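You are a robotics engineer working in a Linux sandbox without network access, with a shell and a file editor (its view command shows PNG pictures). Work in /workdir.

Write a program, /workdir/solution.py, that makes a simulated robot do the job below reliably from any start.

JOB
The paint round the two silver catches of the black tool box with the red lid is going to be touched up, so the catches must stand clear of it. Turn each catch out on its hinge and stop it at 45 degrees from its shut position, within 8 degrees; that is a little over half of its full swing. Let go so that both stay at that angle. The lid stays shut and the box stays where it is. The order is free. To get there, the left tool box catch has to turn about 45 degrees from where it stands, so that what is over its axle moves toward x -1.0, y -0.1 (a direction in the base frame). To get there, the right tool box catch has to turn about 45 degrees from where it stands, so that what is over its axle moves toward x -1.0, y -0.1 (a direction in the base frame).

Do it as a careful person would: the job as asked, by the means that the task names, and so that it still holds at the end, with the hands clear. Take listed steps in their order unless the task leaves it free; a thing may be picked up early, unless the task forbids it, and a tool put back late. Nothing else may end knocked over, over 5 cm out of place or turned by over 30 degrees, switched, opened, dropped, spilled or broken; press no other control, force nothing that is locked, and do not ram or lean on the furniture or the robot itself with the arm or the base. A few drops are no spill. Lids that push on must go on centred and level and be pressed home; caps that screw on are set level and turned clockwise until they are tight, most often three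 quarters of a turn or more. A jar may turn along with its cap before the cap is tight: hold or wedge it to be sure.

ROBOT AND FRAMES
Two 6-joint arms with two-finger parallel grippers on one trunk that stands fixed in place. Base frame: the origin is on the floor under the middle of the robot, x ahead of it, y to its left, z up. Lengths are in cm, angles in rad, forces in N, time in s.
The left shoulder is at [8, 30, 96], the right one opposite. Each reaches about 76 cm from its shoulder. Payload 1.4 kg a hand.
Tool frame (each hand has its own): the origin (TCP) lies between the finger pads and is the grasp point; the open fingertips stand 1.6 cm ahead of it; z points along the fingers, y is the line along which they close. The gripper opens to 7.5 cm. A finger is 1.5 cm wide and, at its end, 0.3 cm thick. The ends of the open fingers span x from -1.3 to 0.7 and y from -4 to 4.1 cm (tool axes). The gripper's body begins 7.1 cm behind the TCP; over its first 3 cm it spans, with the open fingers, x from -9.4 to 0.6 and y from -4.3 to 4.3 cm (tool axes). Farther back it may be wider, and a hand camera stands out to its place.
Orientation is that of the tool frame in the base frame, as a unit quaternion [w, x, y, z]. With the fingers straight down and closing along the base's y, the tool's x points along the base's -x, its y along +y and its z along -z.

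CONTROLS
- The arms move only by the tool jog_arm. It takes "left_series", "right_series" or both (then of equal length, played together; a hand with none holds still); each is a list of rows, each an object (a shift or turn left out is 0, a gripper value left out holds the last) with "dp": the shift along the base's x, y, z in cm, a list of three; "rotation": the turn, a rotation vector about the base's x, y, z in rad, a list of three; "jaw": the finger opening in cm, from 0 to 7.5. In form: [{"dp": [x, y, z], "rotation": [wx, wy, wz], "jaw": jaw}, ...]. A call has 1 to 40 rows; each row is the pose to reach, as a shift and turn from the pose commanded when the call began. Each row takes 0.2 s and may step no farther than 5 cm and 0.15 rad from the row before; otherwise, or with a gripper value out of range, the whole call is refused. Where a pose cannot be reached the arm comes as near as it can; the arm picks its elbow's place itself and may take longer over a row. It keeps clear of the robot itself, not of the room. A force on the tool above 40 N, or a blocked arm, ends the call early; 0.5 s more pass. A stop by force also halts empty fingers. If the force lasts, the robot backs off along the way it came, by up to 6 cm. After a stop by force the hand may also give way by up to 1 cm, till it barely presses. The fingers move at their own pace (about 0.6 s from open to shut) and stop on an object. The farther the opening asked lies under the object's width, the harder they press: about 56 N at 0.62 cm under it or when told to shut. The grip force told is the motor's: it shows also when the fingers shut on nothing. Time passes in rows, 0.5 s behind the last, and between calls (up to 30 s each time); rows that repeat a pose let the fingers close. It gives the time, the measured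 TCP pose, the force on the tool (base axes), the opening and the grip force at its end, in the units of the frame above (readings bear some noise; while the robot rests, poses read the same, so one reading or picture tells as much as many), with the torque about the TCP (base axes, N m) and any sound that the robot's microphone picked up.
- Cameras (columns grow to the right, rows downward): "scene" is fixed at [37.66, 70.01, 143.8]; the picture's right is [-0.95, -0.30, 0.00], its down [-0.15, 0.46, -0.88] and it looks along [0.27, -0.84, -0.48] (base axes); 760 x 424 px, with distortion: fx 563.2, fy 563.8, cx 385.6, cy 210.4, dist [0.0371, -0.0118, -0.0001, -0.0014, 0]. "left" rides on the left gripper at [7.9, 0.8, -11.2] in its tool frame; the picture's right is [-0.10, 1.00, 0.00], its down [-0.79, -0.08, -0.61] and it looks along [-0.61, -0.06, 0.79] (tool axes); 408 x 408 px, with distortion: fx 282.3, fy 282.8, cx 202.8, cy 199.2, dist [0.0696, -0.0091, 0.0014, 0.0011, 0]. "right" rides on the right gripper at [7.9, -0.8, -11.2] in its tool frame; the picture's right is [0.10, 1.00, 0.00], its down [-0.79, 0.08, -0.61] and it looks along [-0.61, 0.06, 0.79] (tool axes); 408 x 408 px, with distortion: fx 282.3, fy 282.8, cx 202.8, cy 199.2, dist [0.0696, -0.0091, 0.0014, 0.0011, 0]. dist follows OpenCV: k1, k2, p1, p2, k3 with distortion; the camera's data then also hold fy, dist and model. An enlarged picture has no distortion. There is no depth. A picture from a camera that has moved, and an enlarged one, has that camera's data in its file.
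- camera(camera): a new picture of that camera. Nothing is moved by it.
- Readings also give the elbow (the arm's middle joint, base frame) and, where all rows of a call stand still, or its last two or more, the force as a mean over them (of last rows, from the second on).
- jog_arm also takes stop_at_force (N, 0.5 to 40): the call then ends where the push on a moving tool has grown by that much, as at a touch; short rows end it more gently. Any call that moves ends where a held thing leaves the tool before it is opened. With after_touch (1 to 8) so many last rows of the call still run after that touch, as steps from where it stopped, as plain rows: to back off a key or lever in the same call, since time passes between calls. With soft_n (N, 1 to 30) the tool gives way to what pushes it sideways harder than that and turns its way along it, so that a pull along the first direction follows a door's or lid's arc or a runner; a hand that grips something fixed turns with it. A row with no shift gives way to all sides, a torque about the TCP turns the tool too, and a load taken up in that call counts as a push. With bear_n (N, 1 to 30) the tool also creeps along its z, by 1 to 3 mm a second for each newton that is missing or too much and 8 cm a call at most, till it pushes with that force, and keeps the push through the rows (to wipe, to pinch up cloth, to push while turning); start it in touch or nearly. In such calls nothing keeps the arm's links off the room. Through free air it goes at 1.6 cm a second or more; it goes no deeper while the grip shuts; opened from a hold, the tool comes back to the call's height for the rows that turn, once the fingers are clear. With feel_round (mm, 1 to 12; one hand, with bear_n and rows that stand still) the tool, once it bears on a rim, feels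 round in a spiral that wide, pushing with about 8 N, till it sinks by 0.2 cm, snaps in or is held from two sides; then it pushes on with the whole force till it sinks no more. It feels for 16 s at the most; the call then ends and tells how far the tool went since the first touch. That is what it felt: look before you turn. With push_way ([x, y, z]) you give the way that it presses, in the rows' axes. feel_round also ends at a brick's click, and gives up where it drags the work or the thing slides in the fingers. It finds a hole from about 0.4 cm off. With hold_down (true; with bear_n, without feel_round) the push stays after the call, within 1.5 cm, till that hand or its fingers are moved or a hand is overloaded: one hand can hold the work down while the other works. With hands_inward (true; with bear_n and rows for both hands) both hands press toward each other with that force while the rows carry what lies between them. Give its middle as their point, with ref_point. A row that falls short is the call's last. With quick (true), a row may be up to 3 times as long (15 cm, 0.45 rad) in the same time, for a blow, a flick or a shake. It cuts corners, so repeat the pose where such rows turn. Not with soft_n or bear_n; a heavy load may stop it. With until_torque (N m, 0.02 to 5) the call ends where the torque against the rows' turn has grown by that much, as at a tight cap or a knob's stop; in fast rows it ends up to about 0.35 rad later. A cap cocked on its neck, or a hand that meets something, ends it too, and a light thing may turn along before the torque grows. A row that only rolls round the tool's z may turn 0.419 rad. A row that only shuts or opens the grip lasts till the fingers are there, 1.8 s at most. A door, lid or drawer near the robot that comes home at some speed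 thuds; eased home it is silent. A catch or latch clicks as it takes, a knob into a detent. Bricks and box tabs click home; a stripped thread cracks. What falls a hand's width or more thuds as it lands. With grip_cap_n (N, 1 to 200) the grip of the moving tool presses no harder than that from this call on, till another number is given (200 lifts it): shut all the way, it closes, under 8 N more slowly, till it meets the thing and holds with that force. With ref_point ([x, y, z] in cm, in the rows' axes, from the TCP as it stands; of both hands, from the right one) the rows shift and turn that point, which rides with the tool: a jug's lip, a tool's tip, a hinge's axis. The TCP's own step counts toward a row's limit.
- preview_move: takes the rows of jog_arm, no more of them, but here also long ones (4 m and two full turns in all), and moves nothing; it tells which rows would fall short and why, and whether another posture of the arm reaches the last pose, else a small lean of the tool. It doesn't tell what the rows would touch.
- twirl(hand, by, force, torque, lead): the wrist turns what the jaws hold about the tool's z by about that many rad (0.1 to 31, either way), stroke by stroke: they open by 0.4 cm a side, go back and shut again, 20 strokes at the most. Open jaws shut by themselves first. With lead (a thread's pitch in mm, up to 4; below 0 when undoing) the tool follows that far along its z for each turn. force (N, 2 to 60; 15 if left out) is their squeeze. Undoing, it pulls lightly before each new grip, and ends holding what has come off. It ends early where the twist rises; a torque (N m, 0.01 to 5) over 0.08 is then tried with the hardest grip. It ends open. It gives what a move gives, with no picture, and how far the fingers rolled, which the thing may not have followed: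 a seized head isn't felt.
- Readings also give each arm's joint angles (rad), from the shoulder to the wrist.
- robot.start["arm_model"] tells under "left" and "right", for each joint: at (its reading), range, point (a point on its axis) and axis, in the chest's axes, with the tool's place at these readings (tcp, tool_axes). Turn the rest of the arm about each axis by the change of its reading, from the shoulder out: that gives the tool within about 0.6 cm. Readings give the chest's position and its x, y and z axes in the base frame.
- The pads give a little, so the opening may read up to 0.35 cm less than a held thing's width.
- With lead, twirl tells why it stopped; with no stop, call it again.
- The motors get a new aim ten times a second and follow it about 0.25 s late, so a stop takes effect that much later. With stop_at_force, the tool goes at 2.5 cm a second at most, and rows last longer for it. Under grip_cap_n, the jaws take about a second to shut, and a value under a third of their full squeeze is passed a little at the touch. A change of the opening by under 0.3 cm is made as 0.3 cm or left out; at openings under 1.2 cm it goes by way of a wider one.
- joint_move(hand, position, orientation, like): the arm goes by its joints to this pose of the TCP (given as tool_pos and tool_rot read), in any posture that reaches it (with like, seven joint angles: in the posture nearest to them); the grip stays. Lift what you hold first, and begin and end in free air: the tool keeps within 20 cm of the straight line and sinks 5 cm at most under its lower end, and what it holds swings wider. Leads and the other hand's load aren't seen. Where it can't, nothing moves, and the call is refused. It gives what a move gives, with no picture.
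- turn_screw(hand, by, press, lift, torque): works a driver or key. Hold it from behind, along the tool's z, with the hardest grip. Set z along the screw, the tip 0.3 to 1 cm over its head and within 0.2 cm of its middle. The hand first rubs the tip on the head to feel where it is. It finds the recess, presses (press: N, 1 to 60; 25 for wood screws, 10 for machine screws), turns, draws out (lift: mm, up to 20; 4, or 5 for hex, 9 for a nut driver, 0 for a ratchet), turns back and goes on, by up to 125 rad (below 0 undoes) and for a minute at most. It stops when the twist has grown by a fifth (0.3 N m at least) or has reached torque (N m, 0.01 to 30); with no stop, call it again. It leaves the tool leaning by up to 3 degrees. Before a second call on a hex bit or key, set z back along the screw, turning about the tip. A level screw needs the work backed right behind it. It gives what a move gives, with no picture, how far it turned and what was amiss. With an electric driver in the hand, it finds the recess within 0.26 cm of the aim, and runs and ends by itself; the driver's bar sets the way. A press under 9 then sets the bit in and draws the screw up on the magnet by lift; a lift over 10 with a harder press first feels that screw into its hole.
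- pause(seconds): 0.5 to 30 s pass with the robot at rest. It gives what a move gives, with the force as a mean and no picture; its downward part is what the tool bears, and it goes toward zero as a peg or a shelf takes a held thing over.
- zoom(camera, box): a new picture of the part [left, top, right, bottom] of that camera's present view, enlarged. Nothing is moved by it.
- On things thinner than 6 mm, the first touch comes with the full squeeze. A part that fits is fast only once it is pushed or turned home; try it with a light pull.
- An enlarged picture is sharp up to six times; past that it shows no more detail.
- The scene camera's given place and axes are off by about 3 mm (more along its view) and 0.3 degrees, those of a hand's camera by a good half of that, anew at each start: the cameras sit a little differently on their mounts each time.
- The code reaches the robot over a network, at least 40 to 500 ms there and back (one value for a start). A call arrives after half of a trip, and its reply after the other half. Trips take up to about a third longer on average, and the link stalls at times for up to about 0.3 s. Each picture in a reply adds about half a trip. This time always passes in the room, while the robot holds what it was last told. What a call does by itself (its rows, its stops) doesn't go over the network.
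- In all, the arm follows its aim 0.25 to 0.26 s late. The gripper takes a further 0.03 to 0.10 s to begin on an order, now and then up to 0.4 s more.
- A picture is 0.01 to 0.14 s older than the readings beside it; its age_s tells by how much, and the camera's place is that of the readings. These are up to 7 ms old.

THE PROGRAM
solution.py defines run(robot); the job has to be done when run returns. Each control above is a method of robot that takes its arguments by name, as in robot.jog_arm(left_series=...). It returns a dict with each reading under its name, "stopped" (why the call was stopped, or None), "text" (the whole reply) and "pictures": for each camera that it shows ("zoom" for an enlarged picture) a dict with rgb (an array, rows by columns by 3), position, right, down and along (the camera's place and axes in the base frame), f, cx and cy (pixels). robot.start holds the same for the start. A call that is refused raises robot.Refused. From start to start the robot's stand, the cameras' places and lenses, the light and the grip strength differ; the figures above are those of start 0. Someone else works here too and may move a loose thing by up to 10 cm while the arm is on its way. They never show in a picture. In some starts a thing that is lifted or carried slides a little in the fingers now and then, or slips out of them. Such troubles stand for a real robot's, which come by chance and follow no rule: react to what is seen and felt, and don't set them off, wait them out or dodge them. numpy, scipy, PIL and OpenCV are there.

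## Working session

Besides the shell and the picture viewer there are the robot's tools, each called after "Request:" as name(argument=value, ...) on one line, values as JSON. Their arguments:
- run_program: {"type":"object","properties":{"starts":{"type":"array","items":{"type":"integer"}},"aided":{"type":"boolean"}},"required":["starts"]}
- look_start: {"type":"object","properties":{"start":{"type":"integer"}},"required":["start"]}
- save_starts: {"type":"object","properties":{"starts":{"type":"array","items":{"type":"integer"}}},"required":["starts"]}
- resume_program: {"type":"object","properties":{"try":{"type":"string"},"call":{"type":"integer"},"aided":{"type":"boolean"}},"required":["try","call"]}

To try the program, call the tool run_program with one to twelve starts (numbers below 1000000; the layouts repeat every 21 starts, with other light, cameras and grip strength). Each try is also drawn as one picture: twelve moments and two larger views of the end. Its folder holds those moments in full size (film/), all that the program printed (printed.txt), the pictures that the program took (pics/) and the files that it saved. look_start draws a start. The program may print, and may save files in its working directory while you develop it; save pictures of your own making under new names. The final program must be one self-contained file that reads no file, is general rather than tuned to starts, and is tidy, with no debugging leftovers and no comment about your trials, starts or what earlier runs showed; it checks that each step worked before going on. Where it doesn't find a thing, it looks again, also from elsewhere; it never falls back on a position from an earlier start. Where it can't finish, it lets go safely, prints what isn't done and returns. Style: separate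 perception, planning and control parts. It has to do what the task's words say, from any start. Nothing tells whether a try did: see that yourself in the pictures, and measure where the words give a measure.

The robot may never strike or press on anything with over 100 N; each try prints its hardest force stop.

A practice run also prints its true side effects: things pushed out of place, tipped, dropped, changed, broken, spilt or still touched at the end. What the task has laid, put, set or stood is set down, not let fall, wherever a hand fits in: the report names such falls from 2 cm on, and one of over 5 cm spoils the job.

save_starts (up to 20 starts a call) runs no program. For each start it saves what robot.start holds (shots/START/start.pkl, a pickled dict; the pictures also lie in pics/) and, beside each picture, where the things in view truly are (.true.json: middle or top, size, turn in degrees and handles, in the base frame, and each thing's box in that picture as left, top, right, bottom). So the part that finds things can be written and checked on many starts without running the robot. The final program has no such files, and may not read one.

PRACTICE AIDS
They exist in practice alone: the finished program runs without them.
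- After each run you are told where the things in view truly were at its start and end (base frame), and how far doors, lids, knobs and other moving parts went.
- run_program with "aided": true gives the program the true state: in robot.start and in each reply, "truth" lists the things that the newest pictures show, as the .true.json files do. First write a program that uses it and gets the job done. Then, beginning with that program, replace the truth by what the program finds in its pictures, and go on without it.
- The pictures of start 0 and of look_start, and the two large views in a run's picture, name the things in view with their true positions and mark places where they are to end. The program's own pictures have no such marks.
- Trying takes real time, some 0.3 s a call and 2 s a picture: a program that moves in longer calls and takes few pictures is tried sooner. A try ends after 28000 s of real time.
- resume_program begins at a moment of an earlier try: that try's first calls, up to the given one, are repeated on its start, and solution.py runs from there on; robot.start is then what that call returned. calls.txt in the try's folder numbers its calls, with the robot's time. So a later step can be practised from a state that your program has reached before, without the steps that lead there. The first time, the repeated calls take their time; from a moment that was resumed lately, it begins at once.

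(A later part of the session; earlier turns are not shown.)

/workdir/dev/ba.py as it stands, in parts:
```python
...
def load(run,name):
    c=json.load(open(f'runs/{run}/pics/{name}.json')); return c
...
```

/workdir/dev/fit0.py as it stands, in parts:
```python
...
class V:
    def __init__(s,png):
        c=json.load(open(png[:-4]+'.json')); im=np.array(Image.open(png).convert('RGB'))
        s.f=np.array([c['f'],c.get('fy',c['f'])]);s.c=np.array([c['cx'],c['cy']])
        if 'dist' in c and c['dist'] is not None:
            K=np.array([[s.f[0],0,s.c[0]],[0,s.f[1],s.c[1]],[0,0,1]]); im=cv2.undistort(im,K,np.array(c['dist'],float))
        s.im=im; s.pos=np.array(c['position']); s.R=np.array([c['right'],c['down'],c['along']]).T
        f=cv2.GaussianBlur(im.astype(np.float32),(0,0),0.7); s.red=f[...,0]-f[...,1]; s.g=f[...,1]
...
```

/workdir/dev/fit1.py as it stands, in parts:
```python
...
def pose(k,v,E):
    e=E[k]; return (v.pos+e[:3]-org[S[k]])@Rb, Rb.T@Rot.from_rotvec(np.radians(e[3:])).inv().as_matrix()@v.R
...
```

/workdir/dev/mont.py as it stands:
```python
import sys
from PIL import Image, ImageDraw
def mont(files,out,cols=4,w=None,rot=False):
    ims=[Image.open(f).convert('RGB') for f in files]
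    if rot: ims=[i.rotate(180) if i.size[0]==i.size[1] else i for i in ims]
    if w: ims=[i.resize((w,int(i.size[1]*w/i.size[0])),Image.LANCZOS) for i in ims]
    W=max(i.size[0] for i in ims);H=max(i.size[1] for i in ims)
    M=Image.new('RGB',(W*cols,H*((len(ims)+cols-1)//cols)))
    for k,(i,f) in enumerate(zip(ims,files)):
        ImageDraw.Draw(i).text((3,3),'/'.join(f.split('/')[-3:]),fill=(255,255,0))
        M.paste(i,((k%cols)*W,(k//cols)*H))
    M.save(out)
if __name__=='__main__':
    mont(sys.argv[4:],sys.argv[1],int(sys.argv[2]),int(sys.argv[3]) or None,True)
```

View /tmp/a.png

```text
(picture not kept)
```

```bash
cd /workdir; cat > dev/part1.py <<'EOF'
"""Turn both catches of the tool box out to 45 degrees.

The scene camera finds the box. Each hand then steers itself to its catch by its own camera, pinches
the top of the plate by its sides, draws it along its arc, lets go and measures the angle it stays at.

Lengths are in cm, angles in rad. The box frame has its origin on the catches' hinge line, midway
between them, with x into the box, y to the left and z up.
"""
import itertools
from dataclasses import dataclass

import cv2
import numpy as np
from scipy.ndimage import gaussian_filter1d, map_coordinates
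from scipy.optimize import minimize
from scipy.spatial.transform import Rotation

SIDES = ("left", "right")


class Trouble(Exception):
    """A step did not work."""


# ----------------------------------------------------------------------------------------------
# Geometry and the shape of the box
# ----------------------------------------------------------------------------------------------

def turn(vector):
    """Rotation matrix of a rotation vector."""
    return Rotation.from_rotvec(vector).as_matrix()


def turn_vector(matrix):
    return Rotation.from_matrix(matrix).as_rotvec()


def swing(angle):
    """Rotation of a catch that stands out by this angle."""
    return turn([0.0, -angle, 0.0])


def unit(vectors):
    return vectors / np.linalg.norm(vectors, axis=-1, keepdims=True)


@dataclass(frozen=True)
class Pose:
    rot: np.ndarray
    pos: np.ndarray

    def __matmul__(self, other):
        return Pose(self.rot @ other.rot, self.apply(other.pos))

    def apply(self, points):
        return points @ self.rot.T + self.pos

    def inverse(self):
        return Pose(self.rot.T, -self.pos @ self.rot)


RED, BLACK, SILVER, ROOM = range(4)
CATCH_Y = {"left": 11.0, "right": -11.0}
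PLATE_WIDTH, PLATE_FRONT, PLATE_BACK, PLATE_TOP = 4.0, -0.75, -0.45, 5.92
SEAM_Z = 3.67
FULL_SWING = np.radians(80)


@dataclass(frozen=True)
class Block:
    """A cuboid with rounded edges; those on the seam between lid and body are square."""
    colour: int
    low: tuple
    high: tuple
    radius: float = 0.08
    spacing: float = 0.25
    catch: str = ""

    def rotation(self, angles):
        return swing(angles[self.catch]) if self.catch else np.eye(3)


def catch_blocks(side):
    """Plate, hook, the ledge of the lid under the hook, and the hinge block."""
    y, half = CATCH_Y[side], PLATE_WIDTH / 2
    return [Block(SILVER, (PLATE_FRONT, y - half, 0.03), (PLATE_BACK, y + half, PLATE_TOP), catch=side),
            Block(SILVER, (PLATE_BACK, y - half, 4.5), (0.75, y + half, 5.0), catch=side),
            Block(RED, (-0.2, y - 2.4, SEAM_Z), (1.0, y + 2.4, 4.45)),
            Block(BLACK, (-0.2, y - 2.4, 0.05), (1.0, y + 2.4, 0.72))]


LID = Block(RED, (1.0, -20.0, SEAM_Z), (21.0, 20.0, 8.8), radius=1.05, spacing=0.5)
BODY = Block(BLACK, (1.0, -20.0, -9.1), (21.0, 20.0, SEAM_Z), radius=1.2, spacing=0.5)
LID_TAB = Block(RED, (-0.2, -3.5, SEAM_Z), (1.0, 3.5, 4.45))
BLOCKS = [LID, BODY, LID_TAB] + catch_blocks("left") + catch_blocks("right")


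def corners(low, high):
    return np.array(list(itertools.product(*zip(low, high))), float)


def silhouette(block, eye):
    """Points on a block's outline as seen from the eye: place, outward normal and tangent."""
    for axis, (a, b) in enumerate(((1, 2), (0, 2), (0, 1))):
        start, end = block.low[axis] + block.radius, block.high[axis] - block.radius
        count = int((end - start) / block.spacing)
        for sign_a, sign_b in itertools.product((-1, 1), repeat=2):
            core = np.zeros(3)
            core[a] = block.high[a] if sign_a > 0 else block.low[a]
            core[b] = block.high[b] if sign_b > 0 else block.low[b]
            radius = 0.0 if core[2] == SEAM_Z else block.radius
            core[[a, b]] -= radius * np.array([sign_a, sign_b])
            facing_a, facing_b = (eye - core)[a] * sign_a, (eye - core)[b] * sign_b
            if count < 2 or facing_a * facing_b >= 0:
                continue
            normal = np.zeros(3)
            normal[[a, b]] = unit(np.array([sign_a * abs(facing_b), sign_b * abs(facing_a)]))
            for share in (np.arange(count) + 0.5) / count:
                core[axis] = start + share * (end - start)
                yield core + radius * normal, normal, np.eye(3)[axis]


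def first_hit(eye, points, angles, owners):
    """Distance and colour of the first block, other than its owner, on the ray to each point."""
    distance, colour = np.full(len(points), np.inf), np.full(len(points), ROOM)
    for index, block in enumerate(BLOCKS):
        rot = block.rotation(angles)
        rays = unit(points - eye) @ rot + 1e-12
        bounds = (np.array([block.low, block.high]) - eye @ rot)[:, None] / rays
        enter, leave = bounds.min(0).max(1), bounds.max(0).min(1)
        hit = (0 < enter) & (enter < leave) & (enter < distance) & (owners != index)
        distance[hit], colour[hit] = enter[hit], block.colour
    return distance, colour


# ----------------------------------------------------------------------------------------------
# Perception
# ----------------------------------------------------------------------------------------------

REDNESS, BRIGHTNESS = range(2)
MIN_CONTRAST = 3.0


class View:
    """An undistorted picture, with the camera's pose in the base frame as the robot reports it."""

    def __init__(self, picture):
        self.focal = np.array([picture["f"], picture.get("fy", picture["f"])], float)
        self.centre = np.array([picture["cx"], picture["cy"]], float)
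        axes = np.array([picture["right"], picture["down"], picture["along"]], float).T
        self.camera = Pose(turn(turn_vector(axes)), np.array(picture["position"], float))
        rgb = np.asarray(picture["rgb"], np.float32)
        if picture.get("dist") is not None:
            matrix = np.diag([*self.focal, 1.0])
            matrix[:2, 2] = self.centre
            rgb = cv2.undistort(rgb, matrix, np.array(picture["dist"], float))
        self.rgb = cv2.GaussianBlur(rgb, (0, 0), 0.7)
        self.channels = np.array([self.rgb[..., 0] - self.rgb[..., 1], self.rgb[..., 1]])
        self.clear = np.zeros(rgb.shape[:2], np.uint8)
        self.clear[5:-5, 5:-5] = 1

    def project(self, points, camera):
        local = (points - camera.pos) @ camera.rot
        return local[:, :2] / np.maximum(local[:, 2:], 0.1) * self.focal + self.centre

    def paint_hull(self, image, points, camera, value):
        pixels = np.clip(self.project(points, camera), -5000, 5000)
        cv2.fillConvexPoly(image, cv2.convexHull(np.round(pixels * 16).astype(np.int32)), value, shift=4)

    def mask_gripper(self, tool, gap):
        """Leave out the part of a hand camera's picture that its own gripper covers."""
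        self.paint_hull(self.clear, tool.apply(corners((-10, -10, -7.0), (0.2, 10, -5.2))), self.camera, 0)
        for sign in (-1, 1):
            inner = gap / 2 - 0.3
            tip = corners((-0.8, inner, 1.5), (0.8, inner + 0.9, 1.8))
            root = corners((-6.5, inner, -5.8), (1.0, inner + 2.9, -5.2))
            self.paint_hull(self.clear, tool.apply(np.vstack([tip, root]) * [1, sign, 1]), self.camera, 0)

    def is_clear(self, pixels):
        return map_coordinates(self.clear, pixels.T[::-1], order=0) > 0


class Outline:
    """The colour edges that the box should show to a camera, given its pose in the box frame."""

    def __init__(self, view, camera, angles):
        eye, samples, owners = camera.pos, [], []
        for index, block in enumerate(BLOCKS):
            rot = block.rotation(angles)
            own = np.array(list(silhouette(block, eye @ rot))).reshape(-1, 3, 3) @ rot.T
            samples.append(own)
            owners += [index] * len(own)
        points, normals, tangents = np.concatenate(samples).transpose(1, 0, 2)
        owners = np.array(owners)
        inside = np.array([block.colour for block in BLOCKS])[owners]
        distance = np.linalg.norm(points - eye, axis=1)
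        one_pixel = normals * (distance / view.focal[0])[:, None]
        cover_inside, _ = first_hit(eye, points - one_pixel, angles, owners)
        cover_outside, outside = first_hit(eye, points + 1.5 * one_pixel, angles, owners)
        _, farther_outside = first_hit(eye, points + 3 * one_pixel, angles, owners)
        keep = ((np.minimum(cover_inside, cover_outside) > distance - 0.2) & (outside != inside)
                & (outside == farther_outside) & ~((inside == SILVER) & (outside == ROOM))
                & ((points - eye) @ camera.rot[:, 2] > 0.5 * distance))
        inside, outside = inside[keep], outside[keep]

        self.view, self.points = view, points[keep]
        self.catch = np.array([block.catch for block in BLOCKS])[owners[keep]]
        self.pixels = view.project(self.points, camera)
        self.along = unit(view.project(self.points + 0.01 * tangents[keep], camera) - self.pixels)
        outward = view.project(self.points + 0.01 * normals[keep], camera) - self.pixels
        across = self.along[:, ::-1] * [1, -1]
        across *= np.sign((across * outward).sum(1))[:, None]
        self.channel = np.where((inside == RED) | (outside == RED), REDNESS, BRIGHTNESS)
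        rises_outward = np.where(self.channel == REDNESS, outside == RED, inside == BLACK)
        self.uphill = across * np.where(rises_outward, 1, -1)[:, None]
        self.visible = view.is_clear(self.pixels)

    def match(self, reach):
        """How far uphill of each point its edge is seen, within the reach, and whether it is seen."""
        steps = np.arange(-reach, reach + 0.25, 0.5)
        grid = (self.pixels[:, None, None] + self.uphill[:, None, None] * steps[:, None, None]
                + self.along[:, None, None] * np.array([-1.0, 0.0, 1.0])[:, None])
        channel = np.broadcast_to(self.channel[:, None, None], grid.shape[:-1])
        profile = map_coordinates(self.view.channels, [channel, grid[..., 1], grid[..., 0]],
                                  order=1, mode="nearest").mean(2)
        slope = 2 * gaussian_filter1d(profile, 1.5, axis=1, order=1, mode="nearest")
        peak = np.clip((slope * np.exp(-0.5 * (steps / reach) ** 2)).argmax(1), 1, len(steps) - 2)
        before, at, after = (slope[np.arange(len(peak)), peak + k] for k in (-1, 0, 1))
        between = 0.5 * (before - after) / np.minimum(before - 2 * at + after, -1e-6)
        offset = steps[peak] + 0.5 * np.clip(between, -1, 1)
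        clear = self.visible & self.view.is_clear(self.pixels + self.uphill * offset[:, None])
        return offset, clear & (at > MIN_CONTRAST)


@dataclass(frozen=True)
class Fit:
    """The camera's pose in the box frame, the catches' angles and how well the picture bears them out."""
    camera: Pose
    angles: dict
    support: dict

    def shows(self, part, least_points, least_share):
        """Whether enough of the outline of a catch, or of the box itself (""), lies on seen edges."""
        matched, expected = self.support[part]
        return matched >= max(least_points, least_share * expected)


def refine(view, camera, angles, free=(), reaches=(10, 7, 5, 3, 3, 2)):
    """Draw the outline onto the picture's edges by moving the camera and turning the free catches."""
    angles = dict(angles)
    damping = np.diag([1.0] * 3 + [400.0] * 3 + [50.0] * len(free))

    def moved(change):
        return Pose(turn(change[3:6]) @ camera.rot, camera.pos + change[:3])

    def shifts(outline, change):
        points = outline.points.copy()
        for side, angle in zip(free, change[6:]):
            points[outline.catch == side] = points[outline.catch == side] @ swing(angle).T
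        return ((view.project(points, moved(change)) - outline.pixels) * outline.uphill).sum(1)

    for reach in reaches:
        outline = Outline(view, camera, angles)
        offset, seen = outline.match(reach)
        slopes = np.array([shifts(outline, 1e-4 * step) / 1e-4 for step in np.eye(len(damping))]).T
        change = np.zeros(len(damping))
        for scale in np.geomspace(reach, reach / 4, 5):
            weighted = slopes.T * (seen / (1 + ((offset - slopes @ change) / scale) ** 2))
            change = np.linalg.solve(weighted @ slopes + damping, weighted @ offset)
        camera = moved(change)
        for side, angle in zip(free, change[6:]):
            angles[side] += angle

    outline = Outline(view, camera, angles)
    offset, seen = outline.match(3)
    matched = seen & (np.abs(offset) < 1.2)
    support = {part: (int(matched[outline.catch == part].sum()), int(outline.visible[outline.catch == part].sum()))
               for part in ("", *SIDES)}
    return Fit(camera, angles, support)


def align(view, camera, angles, span=60):
    """Turn the camera so that the outline falls roughly on the picture's edges, up to span pixels off."""
    smooth = [cv2.GaussianBlur(channel, (0, 0), 2.5) for channel in view.channels]
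    gradient = np.array([np.dstack(np.gradient(channel)[::-1]) * view.clear[..., None] for channel in smooth])
    steps = np.arange(-span, span + 1, 3)
    shifts = np.array(list(itertools.product(steps, steps)))
    outline = Outline(view, camera, angles)
    best_score, best_camera = -1.0, camera
    for roll in np.radians(np.arange(-7.5, 8, 1.5)):
        rolled = Pose(camera.rot @ turn([0, 0, roll]), camera.pos)
        pixels = np.round(view.project(outline.points[::2], rolled)).astype(int) + shifts[:, None]
        columns, rows = np.clip(pixels, 0, np.array(view.clear.shape[::-1]) - 1).transpose(2, 0, 1)
        rise = (gradient[outline.channel[::2], rows, columns] * outline.uphill[::2]).sum(2)
        scores = np.clip(rise, 0, 5).sum(1)
        if scores.max() > best_score:
            right, down = shifts[scores.argmax()] / view.focal
            best_score, best_camera = scores.max(), Pose(rolled.rot @ turn([down, -right, 0]), camera.pos)
    return best_camera


def likeliest_angle(view, camera, angles, side):
    """The angle within a catch's swing at which its outline lies best on the picture's edges."""
    def score(angle):
        outline = Outline(view, camera, {**angles, side: angle})
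        offset, seen = outline.match(4)
        own = outline.visible & (outline.catch == side)
        return (seen * np.exp(-0.5 * (offset / 2) ** 2))[own].sum() / (own.sum() + 10)

    return max(np.linspace(0, FULL_SWING, 33), key=score)


def track(view, camera, angles, side):
    """Fit the box and one catch's angle to a hand camera's picture, from a guess of the camera's pose."""
    rough = refine(view, align(view, camera, angles), angles)
    angle = likeliest_angle(view, rough.camera, angles, side)
    return refine(view, rough.camera, {**angles, side: angle}, free=(side,), reaches=(6, 4, 3, 3, 2, 2))


def red_patches(view):
    """Masks of the largest red patches of a picture."""
    balanced = view.rgb / np.median(view.rgb, axis=(0, 1))
    red, green = balanced[..., 0], balanced[..., 1]
    mask = ((red - green > 0.3 * (red + green)) & (view.channels[REDNESS] > 20)).astype(np.uint8) * view.clear
    mask = cv2.morphologyEx(mask, cv2.MORPH_CLOSE, np.ones((7, 7), np.uint8))
    _, labels, stats, _ = cv2.connectedComponentsWithStats(mask)
    areas = stats[1:, cv2.CC_STAT_AREA]
    return [labels == index + 1 for index in np.argsort(-areas)[:3] if areas[index] > 300]


def cover_patch(view, patch):
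    """The pose of a level box, facing the robot, whose lid covers a red patch best."""
    lid = corners(np.add(LID.low, [0.3, 0.3, 0.0]), np.subtract(LID.high, 0.3))
    middle = lid.mean(0)
    pixel = np.argwhere(patch).mean(0)[::-1]

    def box(guess):
        ray = np.append((pixel + 10 * guess[:2] - view.centre) / view.focal, 1.0)
        rot = turn([0, 0, guess[3]])
        return Pose(rot, view.camera.apply(ray * np.exp(guess[2])) - rot @ middle)

    def mismatch(guess):
        drawn = np.zeros_like(view.clear)
        view.paint_hull(drawn, box(guess).apply(lid), view.camera, 1)
        drawn = (drawn & view.clear) > 0
        return 1 - np.count_nonzero(drawn & patch) / np.count_nonzero(drawn | patch)

    lid_area = np.ptp(lid[:, 0]) * np.ptp(lid[:, 1])
    depth = view.focal[0] * np.sqrt(0.7 * lid_area / patch.sum())
    results = []
    for yaw in (-0.6, 0.0, 0.6):
        guess = np.array([0.0, 0.0, np.log(depth), yaw])
        simplex = np.vstack([guess, guess + np.diag([1.0, 1.0, 0.2, 0.3])])
        results.append(minimize(mismatch, guess, method="Nelder-Mead",
                                options={"initial_simplex": simplex, "xatol": 0.01, "fatol": 0.001}))
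    best = min(results, key=lambda result: result.fun).x
    best[3] = (best[3] + np.pi / 2) % np.pi - np.pi / 2
    return box(best)


def find_box(view, angles):
    """The box's pose in the base frame, set level, or None where the picture does not show it."""
    for patch in red_patches(view):
        camera = cover_patch(view, patch).inverse() @ view.camera
        fit = refine(view, camera, angles, reaches=(14, 10, 10, 7, 5, 3, 3, 2))
        box = view.camera @ fit.camera.inverse()
        if fit.shows("", 100, 0.55) and box.rot[2, 2] > np.cos(np.radians(10)):
            return Pose(turn([0, 0, np.arctan2(-box.rot[0, 1], box.rot[1, 1])]), box.pos)
    return None
EOF
cat > dev/util.py <<'EOF'
import numpy as np, cv2, json, pickle
from PIL import Image
def pic(png):
    c=json.load(open(png[:-4]+'.json')); c['rgb']=np.array(Image.open(png).convert('RGB')); return c
def draw(S,view,fit,out,sc=2):
    o=S.Outline(view,fit.camera,fit.angles); off,seen=o.match(3)
    im=np.clip(view.rgb,0,255).astype(np.uint8).copy(); im[view.clear==0]=(im[view.clear==0]*0.8+np.array([0,0,50])).astype(np.uint8)
    im=cv2.resize(im,None,fx=sc,fy=sc,interpolation=cv2.INTER_CUBIC)
    for p,v,s,d in zip(o.pixels,o.visible,seen,off):
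        if v: cv2.circle(im,tuple(int(x) for x in np.round((p+.5)*sc-.5)),1,(0,255,0) if s and abs(d)<1.2 else (0,100,255),-1)
    Image.fromarray(im).save(out)
def truebox(S,things):
    p=np.array([t['pivot'] for t in things]); return S.Pose(S.turn([0,0,np.radians(4)]),p.mean(0))
def tool(S,r,h):
    q=r[h+'_tool_rot']; return S.Pose(S.Rotation.from_quat([*q[1:],q[0]]).as_matrix(),np.array(r[h+'_tool_pos']))
EOF
cat > dev/t_scene.py <<'EOF'
import sys,time,glob; sys.path.insert(0,'dev')
import importlib; S=importlib.import_module(sys.argv[1] if len(sys.argv)>1 else 'part1')
from util import *
for d in sorted(glob.glob('shots/*'),key=lambda x:int(x[6:])):
    st=pickle.load(open(d+'/start.pkl','rb')); tb=truebox(S,json.load(open(d+'/pics/000_scene.true.json'))['things'])
    t=time.time(); v=S.View(st['pictures']['scene']); A=dict(left=0.,right=0.); b=S.find_box(v,A)
    if b is None: print(d,'NONE'); continue
    f=S.refine(v,b.inverse()@v.camera,A,reaches=(5,3,2))
    print(d,(b.pos-tb.pos).round(2),np.degrees(S.turn_vector(b.rot)[2]).round(2),f.support,round(time.time()-t,2))
EOF
python3 dev/t_scene.py
cat > dev/t_hand0.py <<'EOF'
import sys,time,glob; sys.path.insert(0,'dev')
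import part1 as S
from util import *
np.set_printoptions(suppress=True)
log=pickle.load(open('runs/002_start0/log.pkl','rb'))
box=S.Pose(S.turn([0,0,np.radians(4)]),np.array([77.05,7.22,89.1]))
k=0
for i,r in enumerate(log):
    for h in S.SIDES:
        if h in r['pictures']:
            rr=r if h+'_tool_pos' in r else log[i-1]
            if k==0: print(r.keys())
            t=time.time(); v=S.View(r['pictures'][h]); T=tool(S,rr,h); v.mask_gripper(T,rr[h+'_finger_gap'])
            f=S.track(v,box.inverse()@v.camera,dict(left=0.,right=0.),h)
            true=box@f.camera@v.camera.inverse()@T
            print(h,T.pos,(true.pos-T.pos).round(2),np.degrees(S.turn_vector(true.rot@T.rot.T)).round(1),np.degrees(f.angles[h]).round(1),f.support,round(time.time()-t,2))
            draw(S,v,f,f'/tmp/h{k}.png'); k+=1
EOF
python3 dev/t_hand0.py;  python3 dev/mont.py /tmp/a.png 4 500 /tmp/h[0-7].png
```

```text
shots/0 [ 0.24 -0.2   0.09] 4.12 {'': (362, 362), 'left': (59, 77), 'right': (63, 76)} 0.28
shots/1 [-0.06 -0.46 -0.44] 3.81 {'': (382, 382), 'left': (81, 90), 'right': (64, 85)} 0.24
shots/2 [-0.43 -0.05 -0.68] 3.85 {'': (313, 316), 'left': (61, 79), 'right': (23, 43)} 0.28
shots/3 [ 0.22 -0.05 -0.89] 4.17 {'': (385, 386), 'left': (62, 74), 'right': (64, 73)} 0.25
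shots/4 [ 0.06 -0.07 -0.14] 4.05 {'': (256, 257), 'left': (13, 27), 'right': (6, 25)} 0.27
shots/5 [ 0.76 -0.08 -0.1 ] 3.71 {'': (346, 389), 'left': (70, 76), 'right': (77, 77)} 0.28
shots/6 NONE
shots/7 [-0.1   0.14 -0.3 ] 4.04 {'': (386, 388), 'left': (56, 58), 'right': (52, 55)} 0.29
shots/8 [ 0.82  0.66 -0.04] 4.14 {'': (317, 319), 'left': (60, 77), 'right': (30, 49)} 0.28
shots/9 [ 0.34 -0.52 -0.13] 4.1 {'': (386, 387), 'left': (74, 76), 'right': (68, 78)} 0.29
shots/10 [ 0.37 -0.42  0.62] 3.89 {'': (384, 389), 'left': (69, 78), 'right': (59, 78)} 0.28
shots/11 [ 0.3  -0.41  0.62] 3.98 {'': (386, 387), 'left': (78, 78), 'right': (71, 76)} 0.26
shots/12 [-0.16  0.11 -0.39] 4.19 {'': (386, 387), 'left': (74, 78), 'right': (65, 76)} 0.27
shots/13 NONE
shots/14 [-0.01  0.2   0.06] 4.2 {'': (377, 387), 'left': (69, 76), 'right': (62, 75)} 0.28
shots/15 [-0.15  0.25 -0.83] 4.2 {'': (388, 388), 'left': (76, 76), 'right': (69, 77)} 0.27
shots/16 [ 0.22 -0.67  0.68] 3.96 {'': (346, 388), 'left': (72, 74), 'right': (73, 77)} 0.28
shots/17 [ 1.13 -0.18 -0.06] 4.3 {'': (388, 388), 'left': (77, 77), 'right': (61, 75)} 0.27
shots/18 [ 0.35  0.09 -0.73] 4.07 {'': (386, 386), 'left': (67, 77), 'right': (63, 79)} 0.27
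shots/19 [ 0.3  -0.79 -0.22] 4.08 {'': (352, 387), 'left': (73, 73), 'right': (69, 72)} 0.26
dict_keys(['stopped', 'text', 'taken', 'truth', 'pictures'])
left [53.65 16.74 98.28] [ 0.05  0.19 -1.07] [2.4 2.4 2.2] -0.1 {'': (210, 229), 'left': (72, 72), 'right': (73, 75)} 1.2
left [63.32 17.3  96.32] [-0.   -0.01 -1.28] [1.7 2.4 1.1] 3.1 {'': (165, 166), 'left': (62, 74), 'right': (0, 1)} 1.01
left [69.53 17.54 94.3 ] [ 0.78 -0.31 -1.59] [1.7 1.7 2. ] 0.7 {'': (66, 99), 'left': (73, 74), 'right': (0, 0)} 0.92
left [72.42 17.66 94.48] [ 1.04 -0.36 -1.48] [0.4 3.1 1.6] 0.2 {'': (50, 82), 'left': (69, 74), 'right': (0, 0)} 0.92
right [55.16 -5.49 98.68] [-1.03  0.47  0.39] [-1.2 -2.9 -0.4] -0.6 {'': (269, 277), 'left': (72, 75), 'right': (72, 72)} 1.01
right [64.86 -4.55 96.64] [-1.23  0.86 -0.36] [-1.  -5.8 -1.3] 0.4 {'': (132, 142), 'left': (8, 14), 'right': (74, 74)} 0.88
right [71.02 -4.07 94.56] [-1.44  0.45  0.28] [-1.7 -2.6  0.7] 7.4 {'': (83, 114), 'left': (0, 0), 'right': (73, 74)} 0.89
right [73.93 -3.72 94.52] [-1.01  0.69  0.33] [-0.3 -2.7 -1.8] -0.0 {'': (56, 92), 'left': (0, 0), 'right': (72, 74)} 1.0
```

View /tmp/a.png

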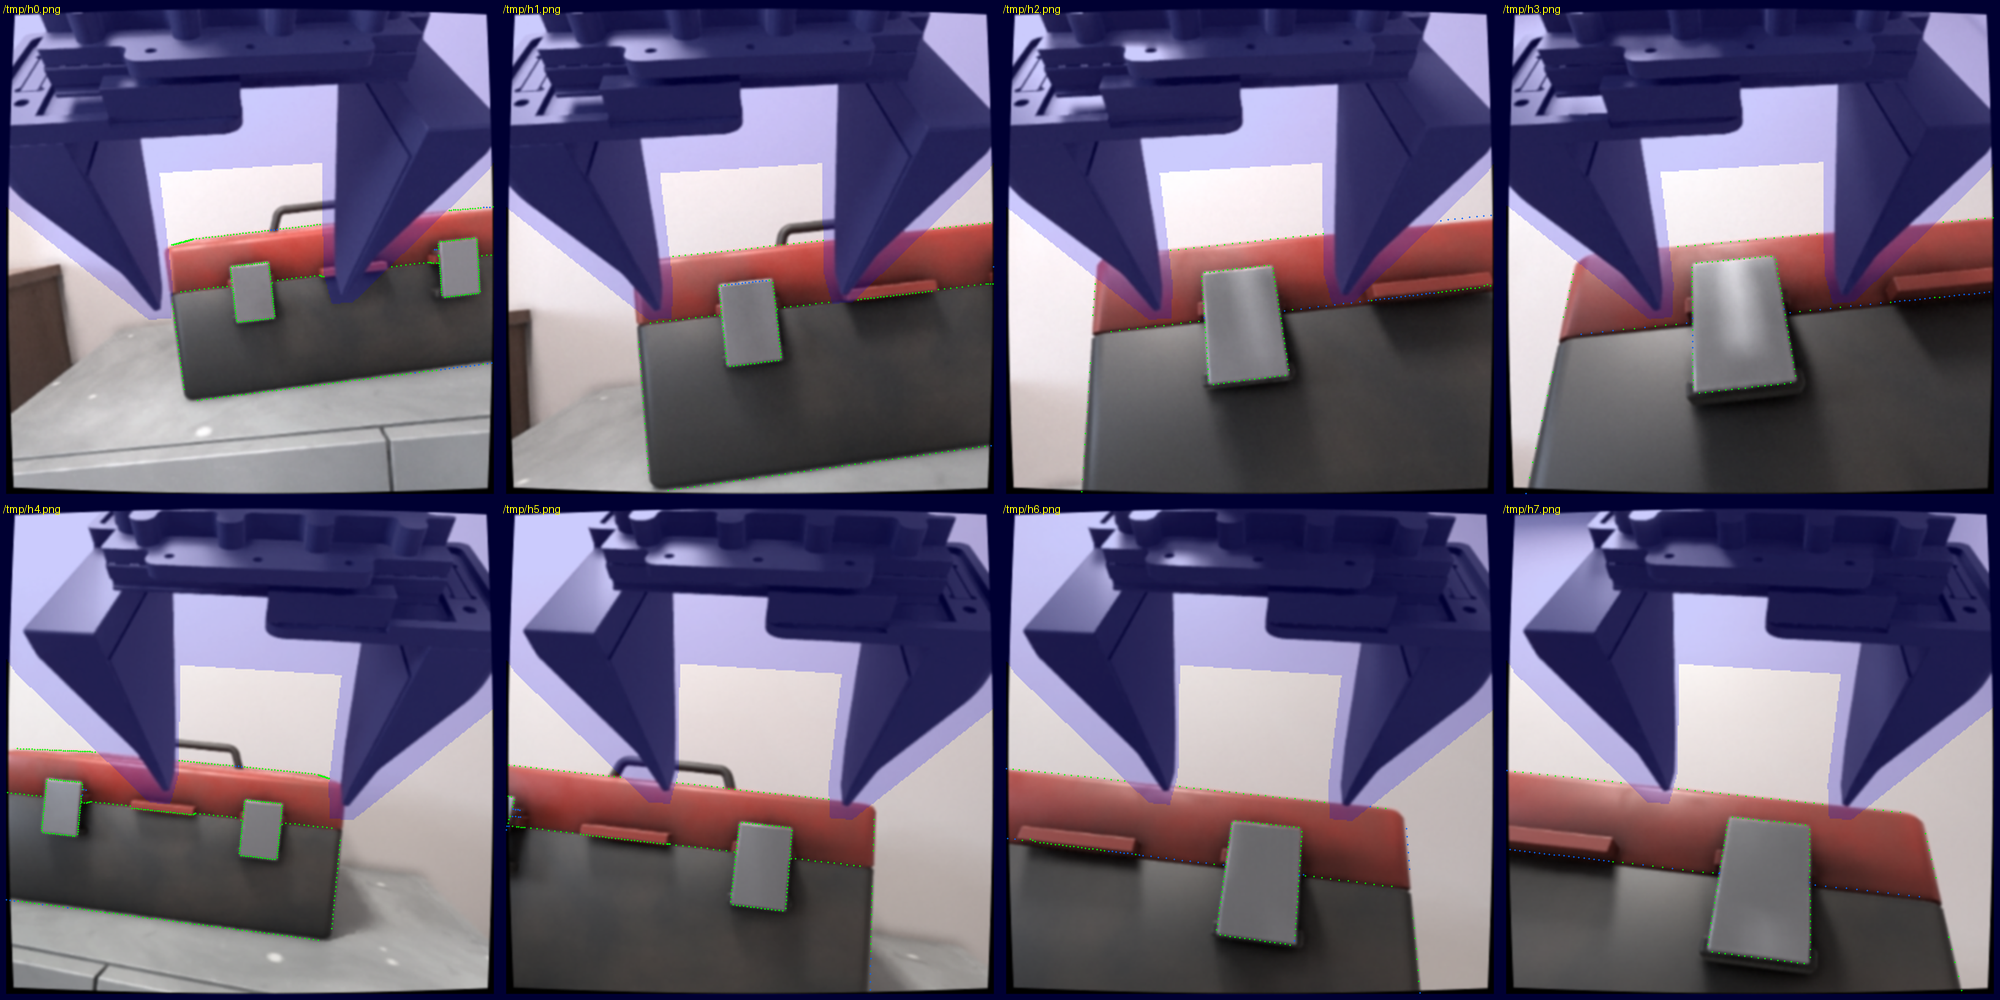

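```bash
cd /workdir; cat > dev/exp2.py <<'EOF'

import pickle
np.set_printoptions(suppress=True,precision=2)
def tool_rot(pitch):
    return turn([0,np.pi/2+pitch,0])
LOG=[]
class Hand:
    def __init__(s,robot,side,box):
        s.robot,s.side,s.box=robot,side,box; s.r=robot.start; s.offset=np.zeros(3); s.tilt=np.eye(3); s.home=s.read()
    def read(s):
        q=s.r[s.side+'_tool_rot']; return Pose(Rotation.from_quat([*q[1:],q[0]]).as_matrix(),np.array(s.r[s.side+'_tool_pos']))
    def pose(s):
        T=s.read(); return s.box.inverse()@Pose(s.tilt@T.rot,T.pos+s.offset)
    def path(s,poses,jaw=None,hold=1,**k):
        now=s.box@s.pose(); rows=[]
        for p in poses:
            p=s.box@p
            row=dict(dp=(p.pos-now.pos).tolist(),rotation=turn_vector(p.rot@now.rot.T).tolist())
            if jaw is not None: row['jaw']=jaw
            rows.append(row)
        s.r=s.robot.jog_arm(**{s.side+'_series':rows+[rows[-1]]*hold},**k)
        e=s.pose()
        print(s.side,'goal',poses[-1].pos,'err',e.pos-poses[-1].pos,np.degrees(turn_vector(e.rot@poses[-1].rot.T)),'F',s.r[s.side+'_contact_force'],'gap',s.r[s.side+'_finger_gap'],s.r[s.side+'_finger_force'],s.r['stopped'],'q4',s.r[s.side+'_joint angles'][3],[l for l in s.r['text'].split('\n') if 'sound' in l or 'short' in l])
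    def go(s,goal,step=3,**k):
        a=s.pose(); w=turn_vector(goal.rot@a.rot.T); d=goal.pos-a.pos
        n=int(max(1,np.ceil(np.linalg.norm(d)/step),np.ceil(np.linalg.norm(w)/0.1)))
        s.path([Pose(turn(w*i/n)@a.rot,a.pos+d*i/n) for i in range(1,n+1)],**k)
    def look(s,angles,tag,free=False):
        o=s.robot.camera(camera=s.side); v=View(o['pictures'][s.side]); T=s.read(); v.mask_gripper(T,s.r[s.side+'_finger_gap'])
        mount=T.inverse()@v.camera
        cam=s.pose()@mount
        f=track(v,cam,angles,s.side) if free else refine(v,align(v,cam,angles),angles)
        true=s.box@f.camera@mount.inverse()
        s.offset=true.pos-T.pos; s.tilt=true.rot@T.rot.T
        tr={t['name'].split()[0]:t['now'] for t in o.get('truth',[])}
        print('   LOOK',tag,'at',s.pose().pos,'off',s.offset,np.degrees(turn_vector(s.tilt)),'angle %.1f'%np.degrees(f.angles[s.side]),'TRUE',tr,f.support)
        LOG.append(dict(tag=tag,side=s.side,pic=o['pictures'][s.side],r={k:v for k,v in s.r.items() if k!='pictures'},truth=tr,guess=(cam.rot,cam.pos),fit=(f.camera.rot,f.camera.pos)))
        return f
def run(robot):
    A=dict(left=0.,right=0.)
    box=find_box(View(robot.start['pictures']['scene']),A)
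    for side in SIDES:
        h=Hand(robot,side,box); c=CATCH_Y[side]
        P=lambda x,z,p: Pose(tool_rot(p),np.array([x,c,z]))
        h.go(P(-20,9,0.65)); h.look(A,'far')
        h.go(P(-12,7,0.4)); h.look(A,'mid')
        pit=0.0
        h.go(P(-7,5.5,pit)); h.look(A,'n7')
        h.go(P(-3.5,5.5,pit),step=1); h.look(A,'n3')
        h.go(P(-1.3,5.5,pit),step=.5,stop_at_force=12); h.look(A,'n1')
        h.go(P(-1.3,5.5,pit),step=.5,stop_at_force=12); h.look(A,'n1')
        h.path([h.pose()],jaw=0,grip_cap_n=15,hold=3); h.look(A,'grip',True)
        p0=h.pose(); pin=np.array([-0.6,c,p0.pos[2]]); d=p0.pos-pin
        last=0
        for a in (8,15,25,35,45):
            h.path([Pose(p0.rot,swing(np.radians(t))@pin+d) for t in np.linspace(last,a,5)[1:]]); last=a
            A=h.look(A,'pull',True).angles
        h.path([h.pose()],jaw=7.5,hold=3); A=h.look(A,'open',True).angles
        h.go(P(-9,3.5,0),step=1); A=h.look(A,'b9',True).angles
        h.go(P(-12,7,0.4)); A=h.look(A,'mid',True).angles
        h.go(P(-16,5,0.4)); A=h.look(A,'mid2',True).angles
        h.go(P(-20,9,0.65)); A=h.look(A,'far',True).angles
        h.offset*=0; h.tilt=np.eye(3); h.go(box.inverse()@h.home)
    pickle.dump(LOG,open('log.pkl','wb'))
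EOF
cat dev/part1.py dev/exp2.py > solution.py
```

```text
(no output)
```

Request:
run_program(starts=[0], aided=true)

```text
start 0: the program crashed; ended at 3 s after 2 calls; force stops 0; side effects: none; picture: runs/004_start0/film.png
truly, at the start (base frame, cm): left tool box catch middle [75.9, 18.2, 92.2], turned to 0.0 degrees (shut 0.0, open 80.0); right tool box catch middle [77.4, -3.8, 92.2], turned to 0.0 degrees (shut 0.0, open 80.0)
truly, at the end (base frame, cm): left tool box catch middle [75.9, 18.2, 92.2], turned to 0.0 degrees (shut 0.0, open 80.0); right tool box catch middle [77.4, -3.8, 92.2], turned to 0.0 degrees (shut 0.0, open 80.0); tool box lid middle [87.7, 8.0, 96.2], turned to -0.0 degrees (shut 0.0, open 105.0); tool box middle [87.8, 8.0, 86.3], turned -86.0 degrees
truly, parts that move: left tool box catch turns from 0 (shut) to 80 (open) degrees: 0 at the start, 0 to 0 on the way, 0 at the end; right tool box catch turns from 0 (shut) to 80 (open) degrees: 0 at the start, 0 to 0 on the way, 0 at the end; tool box lid turns from 0 (shut) to 105 (open) degrees: -0 at the start, -0 to -0 on the way, -0 at the end
left goal [-20.  11.   9.] err [-0.16  0.12  0.5 ] [ 0.06 -0.02  0.14] F [-1.1, -0.4, 0.9] gap 7.49 0.1 None q4 1.585 []
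Traceback (most recent call last):
  File "solution.py", line 414, in run
    h.go(P(-20,9,0.65)); h.look(A,'far')
                         ~~~~~~^^^^^^^^^
  File "solution.py", line 404, in look
    tr={t['name'].split()[0]:t['now'] for t in o.get('truth',[])}
                             ~^^^^^^^
KeyError: 'now'
```

```bash
cd /workdir; sed -i "s/for t in o.get('truth',\[\])}/for t in o.get('truth',[]) if 'catch' in t['name']}/" dev/exp2.py; cat dev/part1.py dev/exp2.py > solution.py
```

```text
(no output)
```

Request:
run_program(starts=[0], aided=true)

```text
start 0: the program ran to its end; ended at 105 s after 70 calls; force stops 0; side effects: none; picture: runs/005_start0/film.png
truly, at the start (base frame, cm): left tool box catch middle [75.9, 18.2, 92.2], turned to 0.0 degrees (shut 0.0, open 80.0); right tool box catch middle [77.4, -3.8, 92.2], turned to 0.0 degrees (shut 0.0, open 80.0)
truly, at the end (base frame, cm): left tool box catch middle [70.8, 17.4, 90.9], turned to 48.0 degrees (shut 0.0, open 80.0); right tool box catch middle [71.8, -4.6, 91.7], turned to 24.6 degrees (shut 0.0, open 80.0)
truly, parts that move: left tool box catch turns from 0 (shut) to 80 (open) degrees: 0 at the start, 0 to 48 on the way, 48 at the end; right tool box catch turns from 0 (shut) to 80 (open) degrees: 0 at the start, 0 to 24.6 on the way, 24.6 at the end; tool box lid turns from 0 (shut) to 105 (open) degrees: -0 at the start, -0 to -0 on the way, -0 at the end
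r [ 0.15 -0.06  0.64] [ 0.2  -0.64 -0.39] F [8.6, 4.2, 0.4] gap 3.98 12.4 None q4 0.965 []
   LOOK pull at [ -2.13 -10.81   5.3 ] off [1.11 0.52 0.54] [-0.25 -1.88 -0.55] angle 10.1 TRUE {'left': 47.9, 'right': 11.2} {'': (49, 77), 'left': (0, 0), 'right': (56, 57)}
right goal [ -4.19 -10.82   4.08] err [ 0.24 -0.1   1.1 ] [ 0.23 -1.27 -0.23] F [7.8, 3.3, 1.3] gap 3.98 12.3 None q4 1.131 []
   LOOK pull at [ -2.47 -10.83   5.25] off [2.58 0.71 0.6 ] [-0.19 -1.91  0.67] angle 13.5 TRUE {'left': 48.0, 'right': 15.1} {'': (53, 79), 'left': (0, 0), 'right': (57, 59)}
right goal [ -4.84 -10.82   3.39] err [0.25 0.06 1.52] [ 0.26 -2.28  0.35] F [6.3, 1.6, 3.0] gap 3.98 13.0 None q4 1.295 []
   LOOK pull at [ -3.69 -10.82   4.87] off [3.48 0.72 0.57] [-1.73 -0.75  4.08] angle 29.1 TRUE {'left': 48.0, 'right': 24.6} {'': (46, 92), 'left': (0, 0), 'right': (48, 61)}
right goal [ -3.69 -10.82   4.87] err [-0.71 -0.27 -2.47] [-1.77  4.62 -0.8 ] F [-0.3, -0.4, 1.3] gap 7.49 0.1 None q4 1.316 []
   LOOK open at [ -4.84 -11.31   2.04] off [3.06 0.47 0.2 ] [-5.13 -0.92  7.37] angle 40.6 TRUE {'left': 48.0, 'right': 24.6} {'': (35, 93), 'left': (0, 0), 'right': (43, 73)}
right goal [ -9.  -11.    3.5] err [-0.42 -0.13 -2.88] [-0.96  3.32  0.42] F [4.9, 2.6, -1.9] gap 7.49 0.1 None q4 1.56 []
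   LOOK b9 at [ -9.13 -11.77   0.59] off [ 3.39 -0.15  0.17] [-4.22 -2.04  6.29] angle 37.1 TRUE {'left': 48.0, 'right': 24.6} {'': (54, 108), 'left': (0, 0), 'right': (57, 74)}
right goal [-12. -11.   7.] err [-0.02 -0.17 -0.08] [-2.44 -0.24 -2.04] F [-1.7, -0.2, -1.9] gap 7.49 0.2 None q4 1.302 []
   LOOK mid at [-11.9  -10.69   7.01] off [3.48 0.34 0.27] [-1.19 -3.82  3.12] angle 23.8 TRUE {'left': 48.0, 'right': 24.6} {'': (124, 124), 'left': (0, 0), 'right': (71, 74)}
right goal [-16. -11.   5.] err [0.17 0.15 0.52] [ 0.21 -0.14 -0.39] F [7.9, 5.3, -0.4] gap 7.49 0.0 None q4 1.569 []
   LOOK mid2 at [-15.88 -11.28   5.77] off [ 3.47 -0.1   0.52] [-1.24 -2.62  3.67] angle 21.5 TRUE {'left': 48.0, 'right': 24.6} {'': (182, 187), 'left': (0, 1), 'right': (65, 74)}
right goal [-20. -11.   9.] err [ 0.14 -0.07 -0.13] [-1.38 -0.12  0.13] F [5.9, 3.2, -0.7] gap 7.49 0.1 None q4 1.351 []
   LOOK far at [-19.83 -11.35   8.9 ] off [ 3.52 -0.38  0.54] [-1.27 -2.86  4.13] angle 22.1 TRUE {'left': 48.0, 'right': 24.6} {'': (256, 256), 'left': (25, 50), 'right': (71, 73)}
right goal [-40.19 -34.27  -0.81] err [0.09 0.07 1.13] [ 0.33 -1.86 -0.68] F [0.8, 0.1, 1.6] gap 7.49 0.1 None q4 1.634 []
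```

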